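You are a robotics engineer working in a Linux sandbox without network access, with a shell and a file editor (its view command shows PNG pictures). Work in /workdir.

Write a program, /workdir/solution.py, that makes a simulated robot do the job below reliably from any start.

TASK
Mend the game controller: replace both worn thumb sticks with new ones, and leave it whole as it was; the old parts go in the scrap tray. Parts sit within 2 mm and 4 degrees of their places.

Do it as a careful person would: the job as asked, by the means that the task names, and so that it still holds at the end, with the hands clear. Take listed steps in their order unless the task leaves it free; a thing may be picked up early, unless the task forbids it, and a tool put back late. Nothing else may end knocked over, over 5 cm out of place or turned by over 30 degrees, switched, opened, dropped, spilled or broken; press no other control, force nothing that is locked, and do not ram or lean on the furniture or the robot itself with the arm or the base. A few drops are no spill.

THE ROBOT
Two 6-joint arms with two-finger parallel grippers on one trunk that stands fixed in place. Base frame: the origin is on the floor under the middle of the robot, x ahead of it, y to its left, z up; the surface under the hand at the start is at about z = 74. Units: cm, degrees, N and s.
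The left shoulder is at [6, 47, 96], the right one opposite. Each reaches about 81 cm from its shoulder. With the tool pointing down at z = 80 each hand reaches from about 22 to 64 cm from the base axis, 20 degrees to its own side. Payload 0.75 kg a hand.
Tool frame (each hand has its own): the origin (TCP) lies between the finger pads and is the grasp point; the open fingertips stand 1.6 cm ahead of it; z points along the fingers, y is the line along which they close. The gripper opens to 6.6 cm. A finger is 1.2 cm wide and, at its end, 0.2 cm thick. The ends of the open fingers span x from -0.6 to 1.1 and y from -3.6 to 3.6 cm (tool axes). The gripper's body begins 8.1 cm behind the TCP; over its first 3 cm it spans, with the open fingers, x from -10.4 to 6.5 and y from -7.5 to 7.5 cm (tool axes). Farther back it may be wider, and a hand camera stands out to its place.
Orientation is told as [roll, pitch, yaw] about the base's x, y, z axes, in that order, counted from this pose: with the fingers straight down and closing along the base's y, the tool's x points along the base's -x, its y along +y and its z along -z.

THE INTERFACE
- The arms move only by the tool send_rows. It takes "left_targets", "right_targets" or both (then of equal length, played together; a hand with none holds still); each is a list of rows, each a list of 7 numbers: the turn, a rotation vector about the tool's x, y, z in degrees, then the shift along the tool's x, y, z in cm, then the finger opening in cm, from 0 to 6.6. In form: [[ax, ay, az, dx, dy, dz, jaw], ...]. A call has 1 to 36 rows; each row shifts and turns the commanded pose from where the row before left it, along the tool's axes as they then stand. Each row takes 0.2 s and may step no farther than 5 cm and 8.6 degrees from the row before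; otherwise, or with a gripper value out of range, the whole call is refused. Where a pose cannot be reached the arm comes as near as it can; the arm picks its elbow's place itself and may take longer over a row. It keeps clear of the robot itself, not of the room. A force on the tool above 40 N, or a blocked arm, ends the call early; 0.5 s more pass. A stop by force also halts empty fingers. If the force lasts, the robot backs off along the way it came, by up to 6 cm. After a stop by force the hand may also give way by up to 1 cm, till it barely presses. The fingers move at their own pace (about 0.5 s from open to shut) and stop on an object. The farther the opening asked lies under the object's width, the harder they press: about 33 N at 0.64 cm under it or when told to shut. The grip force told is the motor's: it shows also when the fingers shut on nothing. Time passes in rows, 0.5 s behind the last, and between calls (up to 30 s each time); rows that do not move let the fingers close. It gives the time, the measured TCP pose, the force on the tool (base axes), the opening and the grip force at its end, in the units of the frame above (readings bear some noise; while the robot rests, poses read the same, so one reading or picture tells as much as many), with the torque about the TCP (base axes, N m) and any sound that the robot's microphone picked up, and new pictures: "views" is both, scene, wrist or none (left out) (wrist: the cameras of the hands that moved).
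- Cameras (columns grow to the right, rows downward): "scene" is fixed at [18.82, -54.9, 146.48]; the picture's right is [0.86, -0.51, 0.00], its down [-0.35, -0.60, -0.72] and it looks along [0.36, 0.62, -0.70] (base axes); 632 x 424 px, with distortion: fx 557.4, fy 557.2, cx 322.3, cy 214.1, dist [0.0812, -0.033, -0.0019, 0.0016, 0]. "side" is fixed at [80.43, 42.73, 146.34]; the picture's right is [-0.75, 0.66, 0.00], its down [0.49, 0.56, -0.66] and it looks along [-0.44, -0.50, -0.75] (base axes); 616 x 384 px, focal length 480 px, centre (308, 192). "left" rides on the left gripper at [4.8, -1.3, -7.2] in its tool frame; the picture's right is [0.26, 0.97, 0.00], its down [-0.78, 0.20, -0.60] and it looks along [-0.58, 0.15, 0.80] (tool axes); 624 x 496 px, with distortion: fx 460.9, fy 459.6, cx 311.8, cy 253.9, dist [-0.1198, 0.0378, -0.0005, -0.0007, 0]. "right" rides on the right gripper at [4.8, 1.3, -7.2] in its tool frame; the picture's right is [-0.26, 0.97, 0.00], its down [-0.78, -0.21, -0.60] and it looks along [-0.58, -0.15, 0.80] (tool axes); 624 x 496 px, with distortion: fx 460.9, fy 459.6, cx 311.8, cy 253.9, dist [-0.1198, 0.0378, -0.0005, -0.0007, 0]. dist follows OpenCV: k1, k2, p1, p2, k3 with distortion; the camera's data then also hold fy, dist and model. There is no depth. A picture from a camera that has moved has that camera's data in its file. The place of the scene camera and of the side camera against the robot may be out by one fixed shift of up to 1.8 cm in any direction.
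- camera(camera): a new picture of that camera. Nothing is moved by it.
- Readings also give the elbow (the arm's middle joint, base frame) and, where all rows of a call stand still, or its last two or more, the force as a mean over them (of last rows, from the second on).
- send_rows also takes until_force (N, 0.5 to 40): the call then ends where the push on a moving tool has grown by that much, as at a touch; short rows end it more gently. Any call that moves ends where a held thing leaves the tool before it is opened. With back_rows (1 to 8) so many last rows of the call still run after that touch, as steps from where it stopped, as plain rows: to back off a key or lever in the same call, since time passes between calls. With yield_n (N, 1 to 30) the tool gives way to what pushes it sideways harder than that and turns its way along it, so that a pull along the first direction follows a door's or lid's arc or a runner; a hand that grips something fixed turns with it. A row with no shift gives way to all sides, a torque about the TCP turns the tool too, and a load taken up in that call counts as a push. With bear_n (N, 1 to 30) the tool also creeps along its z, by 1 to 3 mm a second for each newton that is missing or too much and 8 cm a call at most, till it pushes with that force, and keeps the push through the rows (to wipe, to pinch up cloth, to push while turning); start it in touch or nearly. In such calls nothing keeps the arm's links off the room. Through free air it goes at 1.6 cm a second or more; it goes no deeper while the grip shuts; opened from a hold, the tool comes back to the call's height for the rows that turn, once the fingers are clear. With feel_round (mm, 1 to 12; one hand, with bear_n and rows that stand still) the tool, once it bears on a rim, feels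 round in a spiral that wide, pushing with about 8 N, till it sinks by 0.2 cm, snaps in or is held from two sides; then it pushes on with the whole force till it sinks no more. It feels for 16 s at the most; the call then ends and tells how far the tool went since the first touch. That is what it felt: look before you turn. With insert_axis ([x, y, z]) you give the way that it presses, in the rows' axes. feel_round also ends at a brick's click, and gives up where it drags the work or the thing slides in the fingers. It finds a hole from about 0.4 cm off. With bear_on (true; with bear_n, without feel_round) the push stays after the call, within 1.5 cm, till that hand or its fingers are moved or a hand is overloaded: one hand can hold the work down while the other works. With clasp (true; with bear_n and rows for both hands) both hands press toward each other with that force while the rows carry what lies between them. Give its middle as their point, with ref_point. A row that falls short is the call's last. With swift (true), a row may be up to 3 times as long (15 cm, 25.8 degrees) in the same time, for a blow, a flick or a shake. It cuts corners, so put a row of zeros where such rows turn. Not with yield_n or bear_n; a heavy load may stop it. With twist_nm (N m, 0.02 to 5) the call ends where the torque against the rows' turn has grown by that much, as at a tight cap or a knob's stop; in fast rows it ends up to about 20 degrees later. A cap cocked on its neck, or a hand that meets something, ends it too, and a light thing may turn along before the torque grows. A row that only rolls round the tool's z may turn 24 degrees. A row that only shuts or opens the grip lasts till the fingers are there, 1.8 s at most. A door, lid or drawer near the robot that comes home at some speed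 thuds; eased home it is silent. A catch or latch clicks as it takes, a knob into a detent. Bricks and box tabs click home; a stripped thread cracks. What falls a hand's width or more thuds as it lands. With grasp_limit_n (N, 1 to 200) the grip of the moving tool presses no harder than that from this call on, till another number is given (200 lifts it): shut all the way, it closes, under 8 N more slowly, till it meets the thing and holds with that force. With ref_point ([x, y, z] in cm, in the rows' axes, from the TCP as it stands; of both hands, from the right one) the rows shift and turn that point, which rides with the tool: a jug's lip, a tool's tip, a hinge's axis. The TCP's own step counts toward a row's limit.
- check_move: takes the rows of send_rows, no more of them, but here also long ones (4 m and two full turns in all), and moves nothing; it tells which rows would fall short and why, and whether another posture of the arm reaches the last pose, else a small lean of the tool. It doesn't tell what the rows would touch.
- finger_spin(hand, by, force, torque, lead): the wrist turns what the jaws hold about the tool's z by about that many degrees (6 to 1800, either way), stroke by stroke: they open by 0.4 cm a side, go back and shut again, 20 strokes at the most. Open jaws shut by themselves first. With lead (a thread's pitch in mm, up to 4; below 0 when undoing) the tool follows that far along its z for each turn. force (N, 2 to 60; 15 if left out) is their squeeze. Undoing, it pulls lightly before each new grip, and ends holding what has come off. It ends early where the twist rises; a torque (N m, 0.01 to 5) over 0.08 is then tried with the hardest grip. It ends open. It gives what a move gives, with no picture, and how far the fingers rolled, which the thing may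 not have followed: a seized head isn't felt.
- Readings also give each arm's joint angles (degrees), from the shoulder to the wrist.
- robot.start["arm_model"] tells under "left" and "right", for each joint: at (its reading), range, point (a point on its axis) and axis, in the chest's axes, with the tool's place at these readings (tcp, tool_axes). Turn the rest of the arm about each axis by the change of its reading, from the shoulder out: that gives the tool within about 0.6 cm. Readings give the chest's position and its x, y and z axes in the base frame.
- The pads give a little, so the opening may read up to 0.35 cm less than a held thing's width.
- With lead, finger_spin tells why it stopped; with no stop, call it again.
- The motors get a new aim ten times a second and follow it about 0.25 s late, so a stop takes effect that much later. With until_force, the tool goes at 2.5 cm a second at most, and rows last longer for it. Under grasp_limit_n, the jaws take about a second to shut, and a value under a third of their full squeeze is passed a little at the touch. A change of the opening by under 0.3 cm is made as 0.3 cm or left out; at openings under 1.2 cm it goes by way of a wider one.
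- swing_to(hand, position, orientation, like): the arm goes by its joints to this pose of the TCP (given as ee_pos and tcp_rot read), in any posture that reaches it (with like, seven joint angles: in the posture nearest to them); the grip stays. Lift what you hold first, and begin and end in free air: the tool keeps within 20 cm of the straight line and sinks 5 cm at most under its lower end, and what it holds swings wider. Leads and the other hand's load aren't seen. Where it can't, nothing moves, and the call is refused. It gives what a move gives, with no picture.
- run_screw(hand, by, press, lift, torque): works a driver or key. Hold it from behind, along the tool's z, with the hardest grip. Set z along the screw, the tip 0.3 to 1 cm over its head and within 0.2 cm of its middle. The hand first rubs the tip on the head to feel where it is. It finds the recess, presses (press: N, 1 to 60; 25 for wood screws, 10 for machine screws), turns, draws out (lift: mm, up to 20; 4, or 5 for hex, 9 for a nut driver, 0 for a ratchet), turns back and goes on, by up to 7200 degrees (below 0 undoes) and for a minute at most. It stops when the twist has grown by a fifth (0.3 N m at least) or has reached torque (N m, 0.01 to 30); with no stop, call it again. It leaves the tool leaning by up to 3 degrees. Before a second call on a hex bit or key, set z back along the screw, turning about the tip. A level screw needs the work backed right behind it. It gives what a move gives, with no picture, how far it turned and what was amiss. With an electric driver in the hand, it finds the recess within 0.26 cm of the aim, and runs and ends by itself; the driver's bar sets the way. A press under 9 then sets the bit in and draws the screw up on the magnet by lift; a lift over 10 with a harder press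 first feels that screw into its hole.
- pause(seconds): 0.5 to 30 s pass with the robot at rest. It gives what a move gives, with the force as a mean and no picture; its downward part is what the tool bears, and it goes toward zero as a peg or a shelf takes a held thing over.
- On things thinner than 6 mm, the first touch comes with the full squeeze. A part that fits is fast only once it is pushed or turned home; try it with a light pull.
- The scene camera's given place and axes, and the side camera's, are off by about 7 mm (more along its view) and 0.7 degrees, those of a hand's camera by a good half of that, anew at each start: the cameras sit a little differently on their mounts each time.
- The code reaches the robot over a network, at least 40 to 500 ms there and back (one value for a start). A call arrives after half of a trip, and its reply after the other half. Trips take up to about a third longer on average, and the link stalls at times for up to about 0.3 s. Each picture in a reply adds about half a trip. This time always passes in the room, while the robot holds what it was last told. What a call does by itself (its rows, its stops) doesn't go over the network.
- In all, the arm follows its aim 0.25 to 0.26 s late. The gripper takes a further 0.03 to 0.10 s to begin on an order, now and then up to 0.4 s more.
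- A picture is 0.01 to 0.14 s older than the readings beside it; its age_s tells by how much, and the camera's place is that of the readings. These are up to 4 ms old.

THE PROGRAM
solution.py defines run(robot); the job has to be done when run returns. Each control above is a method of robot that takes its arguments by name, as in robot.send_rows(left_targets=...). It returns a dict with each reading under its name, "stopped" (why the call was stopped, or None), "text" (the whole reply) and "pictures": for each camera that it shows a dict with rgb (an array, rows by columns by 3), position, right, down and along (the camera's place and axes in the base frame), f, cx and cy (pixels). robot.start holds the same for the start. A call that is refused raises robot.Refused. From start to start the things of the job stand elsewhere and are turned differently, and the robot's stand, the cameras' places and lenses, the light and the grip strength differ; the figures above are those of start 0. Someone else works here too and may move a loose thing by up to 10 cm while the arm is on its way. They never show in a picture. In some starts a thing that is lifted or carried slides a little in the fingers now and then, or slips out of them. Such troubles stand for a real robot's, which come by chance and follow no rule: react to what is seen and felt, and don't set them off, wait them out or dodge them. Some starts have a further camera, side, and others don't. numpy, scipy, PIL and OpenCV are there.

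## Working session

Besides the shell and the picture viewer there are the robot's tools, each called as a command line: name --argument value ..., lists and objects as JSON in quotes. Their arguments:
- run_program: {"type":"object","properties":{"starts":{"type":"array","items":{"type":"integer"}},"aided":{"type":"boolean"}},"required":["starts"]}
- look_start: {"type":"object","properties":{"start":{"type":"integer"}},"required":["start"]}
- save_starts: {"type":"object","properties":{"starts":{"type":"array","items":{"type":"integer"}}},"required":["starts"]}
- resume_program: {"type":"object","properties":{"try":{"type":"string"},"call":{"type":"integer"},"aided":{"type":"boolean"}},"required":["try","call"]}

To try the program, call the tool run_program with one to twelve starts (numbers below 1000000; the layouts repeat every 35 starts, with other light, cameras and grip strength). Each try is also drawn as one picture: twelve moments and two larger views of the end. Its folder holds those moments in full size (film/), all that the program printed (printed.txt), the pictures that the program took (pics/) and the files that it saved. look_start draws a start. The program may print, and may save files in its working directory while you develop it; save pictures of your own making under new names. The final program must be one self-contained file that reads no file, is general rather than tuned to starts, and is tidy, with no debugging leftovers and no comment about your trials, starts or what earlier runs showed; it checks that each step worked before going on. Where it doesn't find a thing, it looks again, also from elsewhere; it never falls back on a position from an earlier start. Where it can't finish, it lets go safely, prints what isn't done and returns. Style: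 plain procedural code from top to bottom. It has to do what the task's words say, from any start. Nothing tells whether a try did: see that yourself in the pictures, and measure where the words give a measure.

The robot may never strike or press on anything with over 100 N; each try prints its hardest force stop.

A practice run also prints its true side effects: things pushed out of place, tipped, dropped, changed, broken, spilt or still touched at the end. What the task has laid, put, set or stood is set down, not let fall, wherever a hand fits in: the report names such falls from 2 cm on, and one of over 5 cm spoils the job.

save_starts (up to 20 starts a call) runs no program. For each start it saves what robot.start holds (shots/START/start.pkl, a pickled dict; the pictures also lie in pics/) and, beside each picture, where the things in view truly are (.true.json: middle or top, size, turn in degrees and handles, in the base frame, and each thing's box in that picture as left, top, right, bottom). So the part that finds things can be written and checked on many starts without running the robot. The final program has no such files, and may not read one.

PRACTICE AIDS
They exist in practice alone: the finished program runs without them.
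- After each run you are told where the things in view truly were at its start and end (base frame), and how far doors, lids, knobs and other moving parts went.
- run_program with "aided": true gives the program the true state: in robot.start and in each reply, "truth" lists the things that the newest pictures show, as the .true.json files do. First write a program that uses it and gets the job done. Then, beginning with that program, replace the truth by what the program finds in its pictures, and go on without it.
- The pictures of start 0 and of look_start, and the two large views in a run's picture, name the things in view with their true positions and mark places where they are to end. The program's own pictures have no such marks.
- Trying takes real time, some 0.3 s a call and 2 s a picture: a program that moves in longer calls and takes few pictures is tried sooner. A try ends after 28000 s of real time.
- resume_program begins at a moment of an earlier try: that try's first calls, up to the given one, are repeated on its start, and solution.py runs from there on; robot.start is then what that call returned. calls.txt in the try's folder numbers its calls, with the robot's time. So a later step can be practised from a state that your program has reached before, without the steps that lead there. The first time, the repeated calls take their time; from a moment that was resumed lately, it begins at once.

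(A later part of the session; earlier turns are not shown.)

```bash
cd /workdir; cat src/f_plan.py; cat src/z_dev.py; cat main.py
```

```text
# ---------------------------------------------------------------- planning
# S["lying"] holds the poses of the things on the table, S["fitted"] the names of the parts in
# the controller, S["mat"] where the table has been seen free. An ease of zero is good; at -2
# the hand touches something or the arm is at a limit.

STAND = [(np.eye(4), box(-20, 19, -80, 80, 0, 86)), (np.eye(4), box(-20, 17.5, -80, 80, 0, 89))]
WORK_YAWS = (-102, -110, -92)
REST = {"left": pose(34, 35, TABLE + 25, 80, 20), "right": pose(34, -35, TABLE + 25, -80, 20)}


def place_of(name):
    return S["lying"]["controller"] @ SEAT[name] if name in S["fitted"] else S["lying"].get(name)


def solids_of(name, T):
    parts = S["fitted"] if name == "controller" else ()
    return [(T, B) for B in SOLID[kind_of(name)]] + [solid for part in parts for solid in solids_of(part, T @ SEAT[part])]


def points_of(name, T):
    return carry(T, box_points(SOLID[kind_of(name)], 1.2))


def solids(*without):
    return [solid for name, T in S["lying"].items() if name not in without for solid in solids_of(name, T)]


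def in_tray(name):
    return abs((inv(S["lying"]["tray"]) @ S["lying"][name])[:2, 3]).max() < 5.5


def holder(W):
    return [(W @ HOLD, B) for B in hand_boxes(3.0)]


def depth(mask):
    """How far each cell lies inside the mask, small holes aside."""
    mask = cv2.morphologyEx(mask.astype(np.uint8), cv2.MORPH_CLOSE, np.ones((7, 7)))
    return cv2.distanceTransform(np.pad(mask, 1), cv2.DIST_L2, 5)[1:-1, 1:-1] * CELL


def map_table(mat, blue_mat):
    """Keep how far each cell lies inside the mat, and how far ahead the table is free."""
    for name, T in S["lying"].items():
        points = carry(inv(T), GRID)[..., :2]
        for B in SOLID[kind_of(name)]:
            mat = mat | np.all((points > B[0, :2] - 2) & (points < B[1, :2] + 2), axis=2)
    S["mat"] = depth(mat)
    far = np.max(GRID[..., 0] * (depth(mat | blue_mat) > 1.5), axis=0, initial=50)
    S["far"] = cv2.erode(far[None], np.ones((1, 17)))[0]


def ease(hand, G, jaw, obstacles, margin=2.5):
    """The least of a hand pose's margins: to the arm's limits, to the robot's stand and the obstacles, and
    to whatever stands leaning back beyond the free table."""
    span, angles, _ = posture(hand, frame(S[hand]["tilt"].T @ G[:3, :3], G[:3, 3]))
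    least = min(60.6 - span, (-9 - angles[1]) / 2.5, (120 - abs(angles[3])) / 8, (angles[4] - 2) / 8, (126 - angles[4]) / 5,
                (175 - abs(angles[5])) / 8) - margin
    if least < -2:
        return least
    points = carry(G, hand_points(jaw))
    ahead = np.min(S["far"][cells(points)[1]] + 0.5 * (points[:, 2] - TABLE) - points[:, 0])
    room = clearance(points, STAND + obstacles) - 0.5
    return min(least, ahead, room, 4 * room)


def choose(options, score, enough=0):
    """An early option that scores well, else the first that scores enough, else the best. Gives its score too."""
    best = None, -99
    for n, option in enumerate(options):
        value = score(option)
        if value > best[1] + 0.1:
            best = option, value
        if best[1] >= enough + max(0, 0.5 - n / 200):
            break
    return best


def free_spots(name, near, yaws, obstacles, hands=("left",)):
    """Poses within the hands' reach where a part has mat and room around it, the nearest first."""
    points = points_of(name, pose())
    places = GRID[::6, ::6, :2][S["mat"][::6, ::6] > 3]
    for hand in hands:
        places = places[norm(places - SHOULDER[hand][:2], axis=1) < 64]
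    for x, y in places[np.argsort(norm(places - near[:2, 3], axis=1))]:
        for yaw in yaws:
            T = pose(x, y, near[2, 3], yaw)
            placed = carry(T, points)
            if S["mat"][cells(placed)].min() > 2 and clearance(placed, obstacles) > 2.5:
                yield T


def fitting_grip(name, twist=0):
    return pose(0, 0, GRIP[kind_of(name)][0], 180 + twist, 20)


def carrying_grips(name):
    """The ways to grip a lying part. A toppled stick is taken by its base, best with the hand leaning
    toward its cap, or else end to end."""
    T, z = S["lying"][name], GRIP[kind_of(name)][0]
    if toppled(T):
        by_base = [pose(z=0.25, pitch=lean - tilt_of(T)) @ pose(z=-0.35, yaw=yaw) for lean in (35, 10, -15) for yaw in (0, 180)]
        return by_base + [pose(z=1.2, pitch=-tilt_of(T)) @ pose(z=-0.2, yaw=yaw, pitch=lean) for lean in (20, -20) for yaw in (90, -90)]
    if name in STICKS:
        return [pose(0, 0, z + (pitch - 20) / 100, yaw, pitch) for pitch in (20, 35) for yaw in range(0, 360, 30)]
    return [pose(0, 0, z, yaw, pitch) for pitch in (20, 35, 0, -20) for yaw in (180, 0)]


def carrying_ease(hand, name, grip, A, B, obstacles):
    """The ease of taking a part from A to B in one grip."""
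    _, jaw, width = GRIP[kind_of(name)]
    least = (41 - max(tilt_of(A @ grip), tilt_of(B @ grip))) / 3
    if least > -2:
        least = min(least, ease(hand, A @ grip, jaw, obstacles), ease(hand, B @ grip, min(jaw, width + 1.5), obstacles))
    if least < -2:
        return least - 3
    start = raised(A @ grip, 5)
    way = between(hand, start, raised(B @ grip, 5), 3)
    return min(least, 27 - len(way), *(ease(hand, G, jaw, obstacles) for G in [start, *way[::-2]]))


def plan_shift(name, spots, grips=()):
    """A hand, a grip and one of the spots to carry a lying part to, and their ease."""
    T, around = S["lying"][name], solids(name)
    obstacles = {"left": around + (holder(S["lying"]["controller"]) if S["holding"] else []), "right": around}
    takes = [(hand, grip) for hand in HANDS for grip in grips or carrying_grips(name)]
    values = np.array([ease(hand, T @ grip, GRIP[kind_of(name)][1], obstacles[hand]) for hand, grip in takes])
    enough = min(0, values.max() - 0.5)
    if enough < -2.5:
        return None, enough
    takes = [take for take, value in zip(takes, values) if value >= enough]
    return choose(((hand, grip, spot) for spot in spots for hand, grip in takes),
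                  lambda o: carrying_ease(o[0], name, o[1], T, o[2], obstacles[o[0]]), enough)


def plan_fitting(name, T, W, twists=(0, -15, 15, -30)):
    """A grip on a part at T and the seat to press it into, and their ease. A stick fits either way round."""
    turns = [(twist, flip) for twist in twists for flip in (0, 180)] if name in NEW else [(0, 0)]
    options = [(fitting_grip(name, twist + flip), SEAT[name] @ pose(yaw=flip)) for twist, flip in turns]
    obstacles = solids(name, "controller") + holder(W)
    return choose(options, lambda o: carrying_ease("left", name, o[0], T, W @ o[1], obstacles))


def work_ease(W):
    """The ease of holding the controller at W and working on it."""
    obstacles = solids("controller", *NEW)
    return min(ease("right", W @ HOLD, 5.5, obstacles, 3), (20 - abs(wrap(yaw_of(W) + 100))) / 10,
               *(ease("left", W @ SEAT[name] @ fitting_grip(name), 6.6, obstacles, 4.5) for name in WORN))


def plan_work():
    """Where the controller is to lie for the work."""
    W = S["lying"]["controller"]
    spots = free_spots("controller", W, WORK_YAWS, solids("controller", *NEW))
    return W if work_ease(W) >= -0.5 else choose(spots, work_ease)[0]


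import pickle
np.set_printoptions(suppress=True, precision=2, linewidth=200)
LOG = open("log.txt", "a")
N = [0, 0]
def say(*a):
    print(*a, file=LOG, flush=True)
def show(T):
    return 'None' if T is None else '(%.2f %.2f %.2f | %.1f %.1f yaw %.1f)' % (*T[:3, 3], *lean_of(T)[:2], yaw_of(T))
def trace(hand, r):
    extra = [l[:140] for l in r['text'].split('\n') if not l.startswith(('left_', 'right_', 'chest', 'time_s', 'left joints', 'right joints'))]
    g = gap(read(hand), S[hand]['aim'])
    say('  t=%.1f' % r['time_s'], hand[0], show(where(hand)), 'F', r[hand + '_contact_force'], 'jaw', r[hand + '_gripper_width'], 'lag', g[3:], *extra)
    S.setdefault('log', []).append(dict(h=hand, aim=S[hand]['aim'], r={k: v for k, v in r.items() if k != 'pictures'}))
def report(hand, G, heard):
    say('      miss', gap(G, where(hand))[3:], 'sag', S[hand]['sag'])
def keep(pic, *a):
    if S.get('offline'): return
    N[1] += 1
    pickle.dump(({k: v for k, v in pic.items() if k != 'log'}, eye_of(pic), a, set(S['fitted']), S['truth'].get('truth')), open('fallen%02d.pkl' % N[1], 'wb'))
def shown(pic, kind, E, T, solids, own, fits, reach):
    if reach == 7 and not S.get('verbose'): return
    N[0] += 1; W = eye_of(pic) @ T
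    say('  see#%d' % N[0], pic['hand'][0], kind, *['%d/%d' % f[1:] for f in fits], show(W), 'hand in it', show(inv(W) @ where(pic['hand'], pic['read'])))
    if S.get('quiet'): return
    im = pic['rgb'][:, :, ::-1].copy(); E = E[showing(pic, T, E, [*solids, *((T, B) for B in own)])]
    if len(E):
        q, n, ok = nearest_edges(pic, T, E, 3); uv = project(pic, carry(T, E[:, :3])); ok &= norm(q - uv, axis=1) < 1.2
        for (u, v), g in zip(uv, ok): cv2.circle(im, (int(u * 8), int(v * 8)), 8, (0, 255, 0) if g else (0, 0, 255), -1, cv2.LINE_AA, 3)
    cv2.imwrite('see%03d_%s.jpg' % (N[0], kind), im)
def truth(*names, r=None):
    for t in (r or S.get('truth', {})).get('truth', []):
        if any(n in t['name'] for n in names): say('   TRUTH', t['name'], t.get('centre'), t['yaw'], t.get('tilt'), t.get('foot_top_z'))
def true_poses(name, r=None):
    return [pose(*t['centre'][:2], t['foot_top_z'][0], t['yaw']) for t in (r or S['robot'].start)['truth'] if name in t['name'] and 'centre' in t]
def save(name, **k):
    say('SAVED', name, 't', S['reply']['time_s'])
    S['reply'] = {a: b for a, b in S['reply'].items() if a != 'pictures'}
    pickle.dump(({a: b for a, b in S.items() if a not in ('robot', 'truth')}, k), open(name + '.pkl', 'wb'))
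def restore(robot, blob):
    import base64
    s, k = pickle.loads(base64.b64decode(blob)); S.update(s); S.update(robot=robot); return k
def count(robot): pass
def dump(pictures):
    for n, T in S['lying'].items(): say('LYING', n, show(T))
    pickle.dump([{k: v for k, v in p.items() if k != 'log'} for p in pictures], open('survey.pkl', 'wb'))
class Proxy:
    def __init__(s, robot): s.r = robot; s.open = None; s.start = robot.start; s.Refused = robot.Refused
    def __getattr__(s, k): return getattr(s.r, k)
    def send_rows(s, **k):
        if s.open:
            rows = k.get('left_targets') or k.get('right_targets')
            for row in rows[-3:]: row[6] = s.open
            s.open = None
        return s.r.send_rows(**k)
_send, _carry_over = send, carry_over
def send(hand, aims, **o):
    """emulated drop: the jaws are opened for the last rows of a shortened move"""
    k = S.get('drop_in')
    if k is not None and S[hand]['load']:
        S['drop_in'] = k - len(aims) + 1
        if S['drop_in'] < 0:
            S['drop_in'] = None; S['robot'].open = min(6.6, opening(hand) + 1.6)
            say('EMULATED DROP', S[hand]['load'], 'row', k, 'of', len(aims))
            _send(hand, (aims + aims[-1:] * 3)[:k + 3]); _send(hand, [raised(S[hand]['aim'], 3)] * 2); S[hand]['lost'] = True
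            return ' stopped'
    return _send(hand, aims, **o)
def carry_over(hand, target):
    name = S[hand]['load']; key = (S.get('step'), name)
    fresh = key not in S.setdefault('dropped', []); S['dropped'].append(key)
    if fresh and DROPS(*key):
        S['drop_in'] = int(RNG.uniform(2, 5 + max(apart(load_of(hand), target) / 2, twisted(load_of(hand), target) / 6)))
    _carry_over(hand, target); S['drop_in'] = None
DROPS = lambda step, name: False
RNG = np.random.default_rng()


def run(robot):
    robot = Proxy(robot)
    if "BLOB" in globals():
        first = restore(robot, BLOB)["next"]
    else:
        begin(robot); measure_cameras(); first = 0
    for k, (words, *step) in list(enumerate(STEPS[1:]))[first:LAST]:
        say("=====", k, words); S["step"] = k
        if not attempt(*step):
            print("Not done:", words)
            break
        save("s%d" % (k + 1), next=k + 1)
    attempt(withdraw)
LAST = 99
```

```bash
cd /workdir; cat src/g_act.py
```

```text
# ---------------------------------------------------------------- finding things

SWEEP = {"left": [(44, 30), (44, 18), (44, 6), (44, -8), (61, -2), (63, 14), (63, 30), (32, 24), (32, 6)],
         "right": [(40, -8), (55, -8), (50, -22)]}


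def viewpoint(hand, x, y):
    """A pose high over the table from which the hand's camera sees the place x, y beside the fingers."""
    side = 1 if hand == "left" else -1
    aim = np.array([x, y + 6 * side]) - SHOULDER[hand][:2]
    place = aim * min(1, 53 / norm(aim))
    return frame(turn(lean_to(np.r_[place - aim, 60])) @ pose(yaw=80 * side, pitch=32)[:3, :3],
                 (*(SHOULDER[hand][:2] + place), TABLE + 28))


def view_from_above(hand, x, y):
    use(hand)
    travel(hand, viewpoint(hand, x, y), 6.6)
    return take_picture(hand)


def search(name):
    """Find a thing on the table: where it was last, then all over the mat."""
    kind, last = kind_of(name), S["lying"].get(name)
    views = [(hand, *place) for hand in (HANDS[::-1] if kind == "tray" else HANDS) for place in SWEEP[hand]]
    if last is not None:
        views.sort(key=lambda view: norm(last[:2, 3] - view[1:]) + 20 * (view[0] == "right" and S["holding"]))
        views.insert(0, (views[0][0], *last[:2, 3]))
    taken = [place_of(other) for other in STICKS if name in STICKS and other != name and place_of(other) is not None]
    opened = name == "controller" and "plate" not in S["fitted"]
    for hand, x, y in views:
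        picture = view_from_above(hand, x, y)
        if name in S["fallen"] or opened:
            found = fallen_parts(picture, "board" if opened else kind, x, y, yaw_of(last), [(kind, T) for T in taken])
        else:
            found = [T for T in sightings(picture, kind) if all(apart(T, other) > 3 for other in taken)]
        if found:
            T = found[0] if last is None else min(found, key=lambda T: apart(T, last))
            flipped = kind == "retainer" and twisted(T, last) > 90
            S["lying"][name] = (T if name in S["fallen"] else level(T, TABLE)) @ pose(yaw=180 * flipped)
            S["missed"].discard(name)
            return
    raise Trouble(f"the {name} was not found")


def survey():
    """Find the tray, the controller and the new sticks, and map the free mat."""
    right, left = ([view_from_above(hand, *place) for place in SWEEP[hand][:7]] for hand in HANDS[::-1])
    for name, pictures in (("controller", right), ("tray", right), ("controller", left)):
        found = [(apart(T, eye_of(picture)), T) for picture in pictures for T in sightings(picture, name)]
        if found:
            S["lying"][name] = level(min(found, key=lambda f: f[0])[1], TABLE)
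    sticks = []
    for seen in sorted((sightings(picture, "new") for picture in left), key=len, reverse=True):
        sticks += [T for T in seen if all(apart(T, other) > 4.5 for other in sticks)]
    S["lying"].update(zip(NEW, (level(T, TABLE) for T in sticks)))
    for name in ("controller", "tray", *NEW):
        if name not in S["lying"]:
            search(name)
    S["home"] = S["lying"]["controller"]
    map_table(*np.any([laid_flat(picture, 0)[1:] for picture in right + left], axis=0))
    dump(right + left)  #DEV


def see(picture, name, guess, reach=0.4, twist=0, hiding=(), turns=(0,)):
    """Where a part is, be it on the table or in the controller. Gives None if it is not near the guess."""
    kind, others = kind_of(name), list(hiding)
    if name == "controller" or name in S["fitted"]:
        W = guess @ inv(SEAT[name])
        others += [(kind_of(other), W @ SEAT[other]) for other in S["fitted"] - {"plate", kind}]
        if kind != "retainer" and "plate" not in S["fitted"]:
            W = look(picture, "board", W, reach, twist, others=others)
            return None if W is None else W @ SEAT[name]
    return look(picture, kind, guess, reach, twist, others=others, turns=turns, askew=8 * (name in S["fallen"]))


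def find(hand, name, guess, reach=0.4, twist=0, otherwise="missed"):
    """Look at a part that must be near the guess, and keep its place."""
    T = see(take_picture(hand), name, guess, reach, twist, turns=(0, 90) if name in NEW and not toppled(guess) else (0,))
    if T is None:
        S[otherwise].add("controller" if name in S["fitted"] else name)
        raise Trouble(f"the {name} is not where it was")
    if name in S["fitted"]:
        S["lying"]["controller"] = T @ inv(SEAT[name])
    else:
        S["lying"][name] = T
    return T


# ---------------------------------------------------------------- handling things

def overhead(hand, G):
    """The upright pose high above G and nearer the shoulder, with the wrist turned as it is at G."""
    reach = G[:2, 3] - SHOULDER[hand][:2]
    T = pose(*SHOULDER[hand][:2] + reach * min(1, 43 / norm(reach)), TABLE + 24, yaw_of(G))
    return T @ pose(yaw=posture(hand, T)[1][5] - posture(hand, G)[1][5])


def travel(hand, G, jaw):
    """Take the empty hand to G: straight across if there is room, else by way of the open air."""
    A, B = (raised(T, max(0, TABLE + 6.5 - T[2, 3])) for T in (where(hand), G))
    obstacles = solids() + (holder(S["lying"]["controller"]) if S["holding"] and hand == "left" else [])
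    routes = [A, B], [A, overhead(hand, A), overhead(hand, B), B]
    direct, round_about = (min(ease(hand, T, jaw, obstacles, 0.7) for ends in zip(route, route[1:])
                               for T in between(hand, *ends, 3)) for route in routes)
    S[hand]["jaw"] = jaw
    if "stopped" in move(hand, *routes[int(direct < min(0, round_about - 0.2))], G, step=3.5):
        raise Trouble(f"the {hand} hand was stopped on its way")


def use(hand):
    """Clear the way for one hand."""
    other = HANDS[hand == "left"]
    if hand == "right":
        let_go()
    if not (other == "right" and S["holding"]) and apart(where(other), REST[other]) > 3:
        travel(other, REST[other], 6.6)


def hold():
    """The right hand grips a handle and presses the controller onto the table."""
    if S["holding"]:
        if push("right") < 10:
            shove("right", 18 - push("right"))
        return
    arrange()
    use("right")
    W = S["lying"]["controller"]
    travel("right", W @ pose(0.3, -2, 8) @ HOLD, 5.5)
    W = find("right", "controller", W, 2.5, 8)
    for back in (4, 1.5):
        move("right", W @ HOLD @ pose(z=back), step=1.5)
        W = find("right", "controller", W, 0.8)
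    for _ in range(2):
        move("right", W @ HOLD, step=0.5)
    S["holding"] = True
    set_jaw("right", 0)
    if abs(opening("right") - 3.0) > 0.4:
        raise Trouble("the handle was not gripped")
    shove("right", 18)
    inspect(2.5)


def let_go():
    """The right hand leaves the handle, if it holds it."""
    if S["holding"]:
        S["holding"] = False
        shove("right", 1 - push("right"))
        set_jaw("right", 5.5)
        move("right", where("right") @ pose(z=3), raised(where("right") @ pose(z=3), 4), step=1)


def inspect(reach=0.4):
    """Look at the controller from where the work on it is done."""
    W = S["lying"]["controller"]
    travel("left", W @ pose(0, 0, 6.5, 180, 20), S["left"]["jaw"])
    return find("left", "controller", W, reach, 8 if reach > 1 else 0)


def come_to(hand, G, tolerance):
    """Come down to G, and again till the hand is close enough to it."""
    for _ in range(4):
        approach(hand, G, -0.8)
        miss = gap(where(hand), G)[3:]
        if max(norm(miss[:2]), abs(miss[2])) < tolerance or miss[2] < -1:
            break
    if norm(miss) > 3 * tolerance:
        raise Trouble(f"the {hand} hand does not get to its part")


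def grasp(hand, name, grip):
    """Close on a part, and measure how it sits in the hand."""
    _, jaw, width = GRIP[kind_of(name)]
    guess = place_of(name)
    travel(hand, raised(guess @ grip, 5), jaw)
    T = find(hand, name, guess, 1.6, 4)
    if norm(gap(guess, T)[:3]) > 45:
        raise Trouble(f"the {name} is turned otherwise than it seemed")
    come_to(hand, raised(T @ grip, 2.2), 0.4)
    T = find(hand, name, T)
    come_to(hand, T @ grip, 0.17)
    set_jaw(hand, 0)
    say("   GRASPED", name, opening(hand), show(inv(T) @ where(hand)))  #DEV
    if not (2.1 < opening(hand) < 2.8 if toppled(T) else abs(opening(hand) - width) < 0.2):
        raise Trouble(f"the {name} was not gripped")
    seen = see(take_picture(hand), name, T)
    S[hand].update(load=name, width=opening(hand), held=inv(where(hand)) @ (T if seen is None else seen))


def load_of(hand):
    """The pose of the part in the hand."""
    return where(hand) @ S[hand]["held"]


def placing(hand, T):
    """The hand's pose that brings its part to T."""
    return T @ inv(S[hand]["held"])


def check_load(hand):
    """Make sure that the part is still between the fingers."""
    name = S[hand]["load"]
    if abs(opening(hand) - S[hand]["width"]) > 0.35:
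        S[hand]["load"] = None
        if name not in S["fitted"]:
            S["lying"][name] = level(load_of(hand), TABLE)
            S["fallen"].add(name)
        raise Trouble(f"the {name} slipped out of the fingers")


def look_at_load(hand):
    """Measure again how the part sits in the fingers. Gives the picture."""
    picture = take_picture(hand)
    check_load(hand)
    T = look(picture, kind_of(S[hand]["load"]), load_of(hand), 0, askew=4)
    if T is not None:
        S[hand]["held"] = inv(where(hand)) @ T
    return picture


def lowest(name, T):
    return points_of(name, T)[:, 2].min()


def floor_under(name):
    """The table's height, as the hand that took the part has seen it."""
    return min(lowest(name, S["lying"][name]), S["lying"]["controller"][2, 3] + 1)


def carry_over(hand, target):
    """Take the held part over the target, all the way no higher than the things under it need."""
    name, held, obstacles = S[hand]["load"], S[hand]["held"], []
    floor = floor_under(name)
    for other in S["lying"].keys() - {name}:
        doubt = 0 if other == "controller" and S["holding"] else 1.3
        obstacles += [(T, B + box(-doubt, doubt, -doubt, doubt, 0, 0)) for T, B in solids_of(other, level(S["lying"][other], floor))]
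    way, needed = [where(hand), *between(hand, where(hand), placing(hand, target), 1.5)], []
    for G in way:
        points = points_of(name, G @ held)
        lifts = floor - points[:, 2].min() + np.linspace(1.5, 4.8, 12)
        needed.append(G[2, 3] + next((dz for dz in lifts if clearance(points + (0, 0, dz), obstacles) > 0.95), lifts[-1]))
    needed[0], needed[-1] = max(needed[0], way[0][2, 3]), max(needed[-1], way[-1][2, 3])
    way = [raised(G, max(z - max(abs(k - n) - 1, 0) for n, z in enumerate(needed)) - G[2, 3]) for k, G in enumerate(way)]
    say("   CARRY", name, np.array([lowest(name, G @ held) - floor for G in way]).round(1))  #DEV
    for path, step in ((way[:1], 0.8), (way[1:], 2)):
        heard = move(hand, *path, step=step, flowing=True)
        check_load(hand)
        if "stopped" in heard:
            raise Trouble(f"the {hand} hand was stopped while it carried the {name}")


def lower(hand):
    """Go down till the held part bears, then take the weight off it."""
    for _ in range(14):
        z = where(hand)[2, 3]
        slide(hand, -0.5)
        short = where(hand)[2, 3] - z + 0.5
        if short > 0.3:
            slide(hand, short)
            return


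def release(hand, least=3.2):
    """Open the fingers and lift them straight off. The short first lift shows where the hand drifts to."""
    G = where(hand)
    S[hand]["load"] = None
    set_jaw(hand, float(np.clip(opening(hand) + 1.5, least, 6.6)))
    move(hand, raised(G, 0.8), step=0.4)
    move(hand, raised(G, 1.2), raised(G, 4.5), step=0.8)


def set_down(hand, spot):
    """Carry the held part to the spot, put it down, let go, and see that it lies there."""
    name = S[hand]["load"]
    carry_over(hand, spot)
    look_at_load(hand)
    move(hand, placing(hand, raised(spot, 1.5)), placing(hand, raised(spot, 1.0)), step=0.5)
    check_load(hand)
    lower(hand)
    S["lying"][name] = level(load_of(hand), load_of(hand)[2, 3])
    release(hand)
    if name not in S["fallen"]:
        find(hand, name, S["lying"][name], otherwise="fallen")


def shift(name, plan, value):
    """Carry a lying part as planned."""
    if value < -2:
        raise Trouble(f"there is no way to move the {name}")
    hand, grip, spot = plan
    say("SHIFT", name, hand, show(grip), show(S["lying"][name]), "->", show(spot), value)  #DEV
    use(hand)
    grasp(hand, name, grip)
    set_down(hand, raised(spot, floor_under(name) - lowest(name, spot)))


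def plan_in_stages(name, spots, yaws):
    """Plan to carry a stick to one of the spots. If it lies badly for that, first carry it to the middle
    of the mat, where both hands can get at it."""
    plan = plan_shift(name, spots())
    if plan[1] < -1:
        middle = free_spots(name, pose(40, 0, TABLE), yaws, solids(name), HANDS)
        shift(name, *plan_shift(name, (T for T in middle if apart(T, S["lying"][name]) > 3)))
        plan = plan_shift(name, spots())
    return plan


def lay_ready(name, W, kept):
    """See that a part is out of the way and lies so that the left hand can fit it."""
    T = S["lying"][name]
    if clearance(points_of(name, T), kept) > 1.5 and plan_fitting(name, T, W)[1] > (-0.5 if name in NEW else -1.2):
        return
    yaws = yaw_of(W) + np.array([0, 180, -30, 150, 90, -90])

    def spots():
        free = free_spots(name, S["lying"][name], yaws[:4], solids(name) + kept)
        return (T for T in free if plan_fitting(name, T, W, [0])[1] >= 0.3)
    shift(name, *plan_in_stages(name, spots, yaws))


def arrange():
    """Lay the new sticks ready, and the controller where both hands can get at it."""
    start, W = S["lying"]["controller"], plan_work()
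    if W is None:
        raise Trouble("there is no room to work on the controller")
    say("WORK", show(start), "->", show(W), work_ease(W))  #DEV
    way = [moved(start, t * gap(start, W)) for t in np.linspace(0, 1, 5)]
    for name in NEW:
        if name not in S["fitted"]:
            lay_ready(name, W, holder(W) + [solid for T in way for solid in solids_of("controller", T)])
    if W is not start:
        shift("controller", *plan_shift("controller", [W]))


def plan_relaying(name):
    """Plan to lay a fallen part on the free mat. A toppled stick is turned 70 degrees toward standing,
    which from its side is enough; if that cannot be reached, it is first laid where it can."""
    T, W = S["lying"][name], S["lying"]["controller"]
    obstacles = solids(name) + holder(W)
    if not toppled(T):
        return plan_shift(name, free_spots(name, level(T, W[2, 3]), yaw_of(T) + np.array([0, -30, 30, -90, 90]), obstacles))
    grips = carrying_grips(name)[:2]
    standing = free_spots(name, level(T, W[2, 3] + 0.7), range(0, 360, 30), obstacles)
    plan = plan_shift(name, (spot @ pose(pitch=tilt_of(T) - 70) for spot in standing), grips)
    if plan[1] > -1:
        return plan
    lying = (spot @ pose(pitch=tilt_of(T)) for spot in free_spots(name, pose(40, 10, T[2, 3]), (80, 110, 50), obstacles))
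    return plan_shift(name, (spot for spot in lying if any(ease("left", spot @ G, 4.4, obstacles) > 0.5 for G in grips)))


def retrieve(name):
    """Find a part that has fallen, and see that it lies upright with room round it, or in its place.
    If it lies too close to the controller to be gripped, the controller is moved."""
    let_go()
    for _ in range(6):
        search(name)
        T, W = S["lying"][name], S["lying"]["controller"]
        if name in GATE and apart(T, W @ SEAT[name]) < 2:
            use("left")
            travel("left", W @ pose(0, 0, 7.5, 180, 20), 6.6)
            if find("left", name, T, 1.6, 4)[2, 3] < (W @ SEAT[name])[2, 3] + 0.8:
                S["fitted"].add(name)
                del S["lying"][name]
                break
        elif name in WORN and in_tray(name):
            break
        elif tilt_of(T) < 12 and clearance(points_of(name, T), solids(name)) > 0.5:
            S["lying"][name] = level(T, TABLE)
            break
        plan = plan_relaying(name)
        if plan[1] < -2 and name != "controller":
            spots = free_spots("controller", W, WORK_YAWS, solids("controller"))
            shift("controller", *plan_shift("controller", (T for T in spots if work_ease(T) > -0.5)))
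        else:
            shift(name, *plan)
    else:
        raise Trouble(f"the {name} does not come to lie upright")
    S["fallen"].remove(name)
```

```bash
cd /workdir; cat src/h_job.py
```

```text
# ---------------------------------------------------------------- taking the controller apart

def pop():
    """Pull a gripped part harder, a little at a time, till its catches let go. Give up if it binds,
    so that the controller rises with it: at once the first time, later with each new try."""
    start, caught = where("left"), S["caught"]
    move("left", raised(start, 0.2), step=0.1, touching=True)
    for _ in range(16):
        check_load("left")
        rise = where("left")[2, 3] - start[2, 3]
        bound = S["caught"] == len(S["fitted"]) and push("left") < -6.5
        if bound and rise > min(0.3 + 0.3 * S["tries"], 1.3):
            break
        if S["caught"] < caught or rise > 1.0 and not bound:
            say("   POP", _, gap(start, where("left"))[3:], "pop" * (S["caught"] < caught))  #DEV
            return
        slide("left", 0.25)
    raise Trouble(f"the {S['left']['load']} does not come loose")


def stir(radius):
    """Circle the fingertips ever wider by turning the hand about its wrist."""
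    aim = S["left"]["aim"]
    wrist = carry(aim, (0.36, 0, 21.55))
    turns = [turn(np.degrees((0.1 + radius * t) / 21.55) * np.array([np.cos(20 * t), np.sin(20 * t), 0])) for t in np.linspace(0, 1, 32)]
    send("left", [frame(R, wrist - R @ wrist) @ aim for R in turns] + [aim] * 2)


def caps_stayed(before, after, W, lift):
    """Whether both caps look as they did in their seats, rather than lifted with the part."""
    for name in WORN:
        cap = W @ SEAT[name] @ pose(z=2.39)
        pattern = patch_of(before, cap)[12:-12, 12:-12]
        seated, lifted = (cv2.matchTemplate(patch_of(after, raised(cap, dz)), pattern, cv2.TM_CCOEFF_NORMED).max() for dz in (0, lift))
        say("   CAP", name, seated, lifted)  #DEV
        if lifted > seated:
            return False
    return True


def thread_up(name):
    """Lift the loosened plate or retainer past the caps, which only just fit its openings."""
    gate, room = GATE[name]
    W = S["lying"]["controller"]
    move("left", placing("left", raised(W @ SEAT[name], 0.5)), step=0.3, touching=True)
    for attempt in range(20):
        before = look_at_load("left")
        seen = look(before, "caps on " + name, W, 0.2)
        W = W if seen is None else seen
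        off = inv(W @ SEAT[name]) @ load_of("left")
        say("   UP", attempt, show(off), seen is None)  #DEV
        if attempt and max(abs(off[0, 3]), abs(off[1, 3]) + 2.3 * abs(off[1, 0])) < room * (1 + attempt / 5):
            slide("left", gate + 0.5 - off[2, 3])
            for radius in (0.2, 0.3):
                say("   TRY", show(inv(W @ SEAT[name]) @ load_of("left")))  #DEV
                if (inv(W @ SEAT[name]) @ load_of("left"))[2, 3] < gate + 0.2:
                    stir(radius)
            lift = (inv(W @ SEAT[name]) @ load_of("left"))[2, 3] - gate
            if lift > 0.2:
                slide("left", 0.9 - lift)
                after = take_picture("left")
                lift = (inv(W @ SEAT[name]) @ load_of("left"))[2, 3] - gate
                say("   PASS", lift); truth("worn", "game")  #DEV
                if lift > 0.5 and caps_stayed(before, after, W, lift):
                    slide("left", 3.0 - gate - lift)
                    return
        approach("left", placing("left", raised(W @ SEAT[name], gate - 0.22)), gate / 2)
    raise Trouble(f"the {name} does not pass the caps")


def take_off(name):
    """Pull a part off the controller and lay it on the mat."""
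    if name not in S["fitted"]:
        return
    hold()
    W, grip = S["lying"]["controller"], fitting_grip(name)
    obstacles = solids("controller") + holder(W)
    near = level(S["lying"]["tray"], W[2, 3]) if name in WORN else W @ pose(-18, 0)
    spots = free_spots(name, near, yaw_of(W) + np.array([0, -30, 15, -60, -85]), solids() + holder(W))
    spot, value = choose(spots, lambda T: carrying_ease("left", name, grip, W @ SEAT[name], T, obstacles))
    say("PARK", name, show(spot), value)  #DEV
    if value < -2:
        raise Trouble(f"there is no room for the {name}")
    grasp("left", name, grip)
    if S.get("loosened") != name:
        pop()
    S["loosened"] = name
    if name in GATE:
        thread_up(name)
    S["fitted"].remove(name)
    S["caught"] = int(np.clip(S["caught"], 0, len(S["fitted"])))
    S["lying"][name] = spot
    look_at_load("left")
    set_down("left", spot)


# ---------------------------------------------------------------- putting it together

# The height of a fitted part's top, and the opening with which the fingertips press on it.
TOP = {"new": (2.39, 0), "retainer": (0.8, 3.0), "plate": (1.1, 4.4)}


def press_home(caught):
    """Push harder till so many parts have caught, then ease off. Gives whether they have."""
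    for _ in range(9):
        if S["caught"] < caught and push("left") < 32:
            shove("left", 4)
            say("   PUSH", S["reply"]["left_contact_force"], S["caught"])  #DEV
    shove("left", 2 - push("left"))
    return S["caught"] >= caught


def make_fast():
    """If a fitted part was heard to come loose again, press on one after the other till it has caught."""
    for name in (*NEW, "plate" if "plate" in S["fitted"] else "retainer"):
        if name in S["fitted"] and S["caught"] < len(S["fitted"]):
            hold()
            top, jaw = TOP[kind_of(name)]
            S["left"]["jaw"] = 4.4
            G = inspect() @ SEAT[name] @ pose(0.45 * (name in NEW), 0, top + 0.2, 180, 20)
            say("AGAIN", name)  #DEV
            travel("left", raised(G, 2), jaw)
            come_to("left", raised(G, 0.4), 0.25)
            lower("left")
            press_home(len(S["fitted"]))
            take_picture("left"); truth("face", "retain", "new", "game")  #DEV
            move("left", raised(G, 3), step=0.8)
    if S["caught"] < len(S["fitted"]):
        print("A part was heard to come loose, and no snap was heard when all were pressed again.")
    S["caught"] = len(S["fitted"])


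def press_in(name, seat):
    """Line the held part up over its seat, feel it in and press till it snaps."""
    W = S["lying"]["controller"]
    hover = {"plate": 1.9, "retainer": 2.1, "new": 0.45}[kind_of(name)]
    for attempt in range(7):
        picture = look_at_load("left")
        seen = None if name == "plate" else see(picture, "controller", W, hiding=[(kind_of(name), load_of("left"))])
        W = W if seen is None else seen
        off = inv(W @ seat) @ load_of("left")
        say("   OFF", show(off))  #DEV
        if attempt and abs(off[:2, 3]).max() < 0.06:
            break
        approach("left", placing("left", raised(W @ seat, hover)), -0.8)
    S["lying"]["controller"] = W
    caught = S["caught"] + 1
    slide("left", -off[2, 3] - 0.3)
    say("   DOWN", show(inv(W @ seat) @ load_of("left")))  #DEV
    for _ in range(3):
        if S["caught"] >= caught:
            break
        feel(10, 3)
        look_at_load("left")
        off = inv(W @ seat) @ load_of("left")
        say("   FELT", show(off), S["caught"]); truth("face", "retain", "new", "game")  #DEV
        if off[2, 3] < 0.5:
            break
    return press_home(caught)


def put_on(name):
    """Fetch a part from the mat and snap it into the controller."""
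    if name in S["fitted"]:
        return make_fast()
    W = S["lying"]["controller"]
    lay_ready(name, W, holder(W))
    hold()
    W = S["lying"]["controller"]
    (grip, seat), value = plan_fitting(name, S["lying"][name], W)
    say("FIT", name, show(grip), value)  #DEV
    grasp("left", name, grip)
    carry_over("left", W @ seat)
    for _ in range(2):
        snapped = press_in(name, seat)
        threaded = name in GATE and (inv(S["lying"]["controller"] @ seat) @ load_of("left"))[2, 3] < 0.7
        if snapped or threaded:
            break
    else:
        raise Trouble(f"the {name} does not snap in")
    S["fitted"].add(name)
    del S["lying"][name]
    release("left", 4.8)
    say("   HOME", show(inv(W @ seat) @ where("left")))  #DEV
    inspect()
    truth("face", "retain", "new", "game")  #DEV
    make_fast()


# ---------------------------------------------------------------- the job

def begin(robot):
    S.update(robot=robot, left={}, right={}, lying={}, fitted={"plate", "retainer", *WORN}, holding=False,
             missed=set(), fallen=set(), caught=4, far=np.full(GRID.shape[1], 50.0))
    note(robot.start)
    for hand in HANDS:
        arm = S[hand]
        arm.update(aim=read(hand), jaw=6.6, load=None, tilt=np.eye(3), side=np.zeros(6), sag=np.zeros(6), miss=np.zeros(6), play=PLAY)


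def measure_cameras():
    """Measure each hand's camera against its fingers, against another background if need be."""
    for hand in HANDS:
        S[hand]["eye"], quality = find_fingers(take_picture(hand))
        for place in SWEEP[hand][:3]:
            if quality < 0.7:
                S[hand]["eye"], quality = find_fingers(view_from_above(hand, *place))


def tray_spots():
    tray = S["lying"]["tray"]
    for x, y in ((2.2, 2.2), (-2.2, -2.2), (2.2, -2.2), (-2.2, 2.2)):
        if all(apart(tray @ pose(x, y), S["lying"][name]) > 4 for name in WORN):
            yield from (level(tray @ pose(x, y, 0, yaw), tray[2, 3] + 0.4) for yaw in range(0, 360, 45))


def tray_view(picture, spot):
    """Where to hold a stick, turned as at its spot, for the hand's camera to see most of the tray."""
    hand, tray = picture["hand"], S["lying"]["tray"]

    def worth(T):
        G = placing(hand, T)
        seen = showing(picture, inv(G @ S[hand]["eye"]) @ tray, EDGES["tray"], fingers_in(picture))
        return min(seen.sum(), 120) - 2 * apart(T, spot) + 50 * min(0, ease(hand, G, 2.0, solids(S[hand]["load"])))
    return max((frame(spot[:3, :3], carry(tray, (x, y, 4.6))) for x in range(-8, 9, 2) for y in range(-8, 9, 2)), key=worth)


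def scrap(name):
    """Set a worn stick down in the tray, handing it on across the mat if need be."""
    if in_tray(name):
        return
    let_go()
    plan, value = plan_in_stages(name, tray_spots, range(0, 360, 90))
    if value < -2:
        raise Trouble(f"there is no way to get the {name} into the tray")
    hand, grip, spot = plan
    say("SCRAP", name, hand, show(grip), show(spot), value)  #DEV
    use(hand)
    grasp(hand, name, grip)
    tray = S["lying"]["tray"]
    carry_over(hand, tray_view(look_at_load(hand), spot))
    say("   VIEW", show(inv(tray) @ where(hand)), showing(dict(look_at_load(hand)), inv(where(hand) @ S[hand]["eye"]) @ tray, EDGES["tray"], fingers_in(dict(hand=hand, jaw=1.69))).sum())  #DEV
    seen = find(hand, "tray", tray, 2.5, 4)
    set_down(hand, level(seen @ inv(tray) @ spot, seen[2, 3] + 0.4))


def put_back():
    """Lay the controller where it was found."""
    make_fast()
    let_go()
    W, home = S["lying"]["controller"], S["home"]
    free = clearance(points_of("controller", home), solids("controller")) > 0.5
    if free and (apart(W, home) > 2.5 or twisted(W, home) > 15):
        shift("controller", *plan_shift("controller", [home]))
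    if S["caught"] < len(S["fitted"]):
        raise Trouble("a part of the controller came loose")


def recover():
    """After a mishap: set down what a hand still holds, let go, and look for what was missed."""
    for hand in HANDS:
        name = S[hand]["load"]
        if name in S["fitted"]:
            lower(hand)
            release(hand)
            let_go()
        elif name:
            set_down(hand, S["lying"][name])
        elif (hand == "left" or not S["holding"]) and where(hand)[2, 3] < TABLE + 8:
            release(hand)
    for name in S["missed"] - S["fallen"]:
        search(name)
    for name in list(S["fallen"]):
        retrieve(name)


def withdraw():
    """Set down what is still held, let go and take the hands clear."""
    for hand in HANDS:
        if S[hand]["load"]:
            lower(hand)
            release(hand)
    let_go()
    for hand in HANDS:
        travel(hand, REST[hand], 6.6)


def attempt(step, *arguments):
    """Do a step; after a mishap, put things right and try it again. Gives whether it was done."""
    for tries in range(7):
        S["tries"] = tries
        try:
            if tries and step is not withdraw:
                recover()
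            step(*arguments)
            return True
        except (Trouble, S["robot"].Refused) as trouble:
            print(f"Trouble: {trouble}.")
            say("TROUBLE", trouble); take_picture("left"); truth("")  #DEV
    return False


STEPS = [("measure the hand cameras", measure_cameras), ("find the parts", survey),
         *((f"take the {name} off", take_off, name) for name in ("plate", "retainer", *WORN)),
         *((f"put the {name} on", put_on, name) for name in (*NEW, "retainer", "plate")),
         *((f"put the {name} in the tray", scrap, name) for name in WORN), ("put the controller back", put_back)]


def run(robot):
    begin(robot)
    for n, (_, *step) in enumerate(STEPS):
        if not attempt(*step):
            print("Not done:", "; ".join(words for words, *_ in STEPS[n:]))
            break
    else:
        print("Both thumb sticks are replaced, and the worn ones are in the scrap tray.")
    if not attempt(withdraw):
        print("Not done: take the hands clear")
```

```bash
cd /workdir; grep -n "see#\|TROUBLE\|=====" runs/048_start131/log.txt | sed -n 55,125p | cut -c1-200
```

```text
173:  see#53 l plate 211/245 (40.98 13.29 76.37 | 0.1 -0.3 yaw -103.3) hand in it (0.07 0.01 0.54 | -0.2 -20.1 yaw 179.7)
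174:  see#54 l caps on plate 78/112 (40.96 13.33 74.39 | 0.1 -0.4 yaw -103.2) hand in it (0.10 0.05 2.52 | -0.3 -20.2 yaw 179.7)
187:  see#55 l plate 218/245 (40.76 13.50 78.74 | 0.4 0.1 yaw -103.4) hand in it (0.07 0.01 0.55 | -0.1 -20.1 yaw 179.8)
193:TROUBLE the plate slipped out of the fingers
227:  see#56 l plate 313/330 (42.57 20.95 76.06 | -13.8 3.5 yaw -102.0) hand in it (1.96 0.28 5.97 | 1.5 -21.7 yaw 178.3)
230:  see#57 l plate 246/265 (42.60 20.93 75.97 | -13.6 3.3 yaw -102.0) hand in it (0.72 0.13 2.79 | 0.0 -20.3 yaw 179.2)
239:  see#58 l plate 218/240 (42.71 20.96 75.96 | -13.5 2.4 yaw -102.4) hand in it (-0.02 0.01 0.38 | -0.2 -20.3 yaw -179.7)
245:  see#59 l plate 220/240 (45.74 26.70 76.12 | 0.4 -0.2 yaw 167.1) hand in it (-0.02 0.02 0.39 | -0.3 -20.4 yaw -179.7)
262:===== 2 take the retainer off
268:  see#60 r board 52/132 58/146 56/146 (42.35 15.95 73.78 | 7.6 3.7 yaw -104.8) hand in it (8.07 -8.81 9.86 | 41.6 14.7 yaw 105.5)
269:  see#61 r board 62/175 60/164 66/183 (43.43 15.47 73.85 | -0.2 -13.6 yaw -108.2) hand in it (8.72 -6.04 11.93 | 22.8 17.3 yaw 104.5)
270:  see#62 r board 53/166 54/164 55/166 (42.34 15.85 74.63 | 6.4 -10.1 yaw -103.5) hand in it (7.38 -6.65 11.13 | 28.6 10.8 yaw 102.4)
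271:  see#63 r board 64/144 67/144 66/143 (42.05 16.24 73.22 | 10.7 17.1 yaw -104.8) hand in it (8.39 -10.63 8.12 | 54.8 16.7 yaw 108.1)
272:TROUBLE the controller is not where it was
299:  see#64 r board 51/176 52/168 62/180 (43.19 15.78 74.10 | 4.4 -12.9 yaw -105.0) hand in it (7.90 -6.83 11.84 | 24.8 12.4 yaw 102.8)
300:  see#65 r board 50/174 57/170 55/166 (43.14 15.54 74.00 | -1.9 -12.9 yaw -112.2) hand in it (9.53 -5.47 11.22 | 21.3 20.5 yaw 107.7)
301:  see#66 r board 61/169 54/156 56/159 (42.82 15.72 74.31 | 5.4 -11.7 yaw -104.4) hand in it (7.61 -6.90 11.45 | 26.3 11.7 yaw 102.6)
302:  see#67 r board 18/123 24/136 23/133 (45.01 15.75 72.37 | 2.2 4.0 yaw -98.9) hand in it (8.25 -12.45 10.17 | 42.2 14.8 yaw 97.3)
303:TROUBLE the controller is not where it was
330:  see#68 r board 39/149 51/174 49/169 (43.09 15.63 74.03 | -3.8 -12.1 yaw -113.8) hand in it (9.88 -5.10 10.81 | 21.4 23.4 yaw 108.7)
331:  see#69 r board 34/148 51/160 50/170 (42.91 15.80 74.21 | 1.3 -11.9 yaw -108.7) hand in it (8.65 -6.04 11.13 | 24.7 17.4 yaw 105.4)
332:  see#70 r board 99/229 55/176 57/178 (42.08 15.62 74.54 | 2.3 -5.4 yaw -108.2) hand in it (8.42 -6.59 9.80 | 31.1 18.6 yaw 105.9)
333:  see#71 r board 22/135 24/137 23/133 (44.70 15.80 72.53 | 1.6 6.0 yaw -99.4) hand in it (8.32 -12.24 9.51 | 44.5 16.5 yaw 97.9)
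334:TROUBLE the controller is not where it was
361:  see#72 r board 103/258 65/166 56/161 (41.96 15.59 74.67 | 0.9 -3.8 yaw -110.0) hand in it (8.98 -6.62 9.23 | 31.6 20.7 yaw 107.6)
362:  see#73 r board 40/162 61/163 57/166 (43.18 15.57 74.05 | -2.4 -12.7 yaw -112.7) hand in it (9.62 -5.57 11.07 | 21.6 21.2 yaw 108.4)
363:  see#74 r board 85/231 63/155 57/151 (42.62 15.71 74.49 | 7.0 -11.2 yaw -103.0) hand in it (7.02 -7.20 11.27 | 27.8 9.8 yaw 102.2)
364:  see#75 r board 28/107 32/109 65/223 (44.21 16.97 72.16 | 7.1 12.3 yaw -108.7) hand in it (10.69 -11.48 9.04 | 48.4 21.2 yaw 110.2)
365:TROUBLE the controller is not where it was
392:  see#76 r board 75/217 55/173 47/166 (41.96 15.51 74.49 | -1.5 -1.6 yaw -113.1) hand in it (9.69 -6.45 8.93 | 31.5 25.9 yaw 110.0)
393:  see#77 r board 90/229 49/170 47/166 (42.38 15.59 74.30 | 0.0 -4.5 yaw -110.6) hand in it (9.21 -6.87 9.79 | 30.4 22.1 yaw 107.7)
394:  see#78 r board 83/228 53/155 59/172 (42.01 15.67 74.62 | 1.3 -4.6 yaw -109.4) hand in it (8.82 -6.76 9.61 | 31.1 20.4 yaw 107.0)
395:  see#79 r board 20/126 20/139 28/221 (44.04 15.89 72.83 | 0.5 9.7 yaw -97.4) hand in it (8.14 -12.72 8.36 | 48.5 16.7 yaw 96.1)
396:TROUBLE the controller is not where it was
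423:  see#80 r board 42/161 52/170 54/168 (43.88 15.74 73.58 | -1.0 -15.3 yaw -110.0) hand in it (9.29 -5.96 12.32 | 20.6 18.6 yaw 105.9)
424:  see#81 r board 41/155 54/159 55/165 (43.25 15.72 73.98 | -0.4 -13.2 yaw -110.1) hand in it (9.14 -5.91 11.54 | 22.6 18.9 yaw 106.4)
425:  see#82 r board 56/161 57/162 61/178 (42.32 15.76 74.60 | 7.4 -10.5 yaw -102.8) hand in it (6.95 -7.00 11.13 | 28.6 9.9 yaw 102.1)
426:  see#83 r board 23/116 24/129 27/181 (44.07 15.88 72.79 | 0.8 10.3 yaw -95.8) hand in it (7.85 -12.90 8.26 | 49.7 15.0 yaw 94.7)
427:TROUBLE the controller is not where it was
454:  see#84 r board 40/155 53/172 55/167 (44.02 15.59 73.50 | 1.4 -16.2 yaw -108.2) hand in it (8.34 -6.39 12.85 | 21.0 15.5 yaw 104.7)
455:  see#85 r board 45/211 75/227 51/173 (41.90 15.33 74.39 | -3.7 2.0 yaw -116.9) hand in it (10.34 -6.03 8.15 | 32.5 31.0 yaw 113.2)
456:  see#86 r board 84/229 60/165 61/175 (42.20 15.66 74.56 | 1.8 -5.5 yaw -108.7) hand in it (8.60 -6.77 9.84 | 30.9 19.0 yaw 106.3)
457:  see#87 r board 33/144 24/100 23/103 (42.92 15.74 73.22 | -1.1 1.9 yaw -97.1) hand in it (7.87 -10.21 9.58 | 41.1 16.1 yaw 94.3)
458:TROUBLE the controller is not where it was
```

View /workdir/runs/048_start131/see064_board.jpg

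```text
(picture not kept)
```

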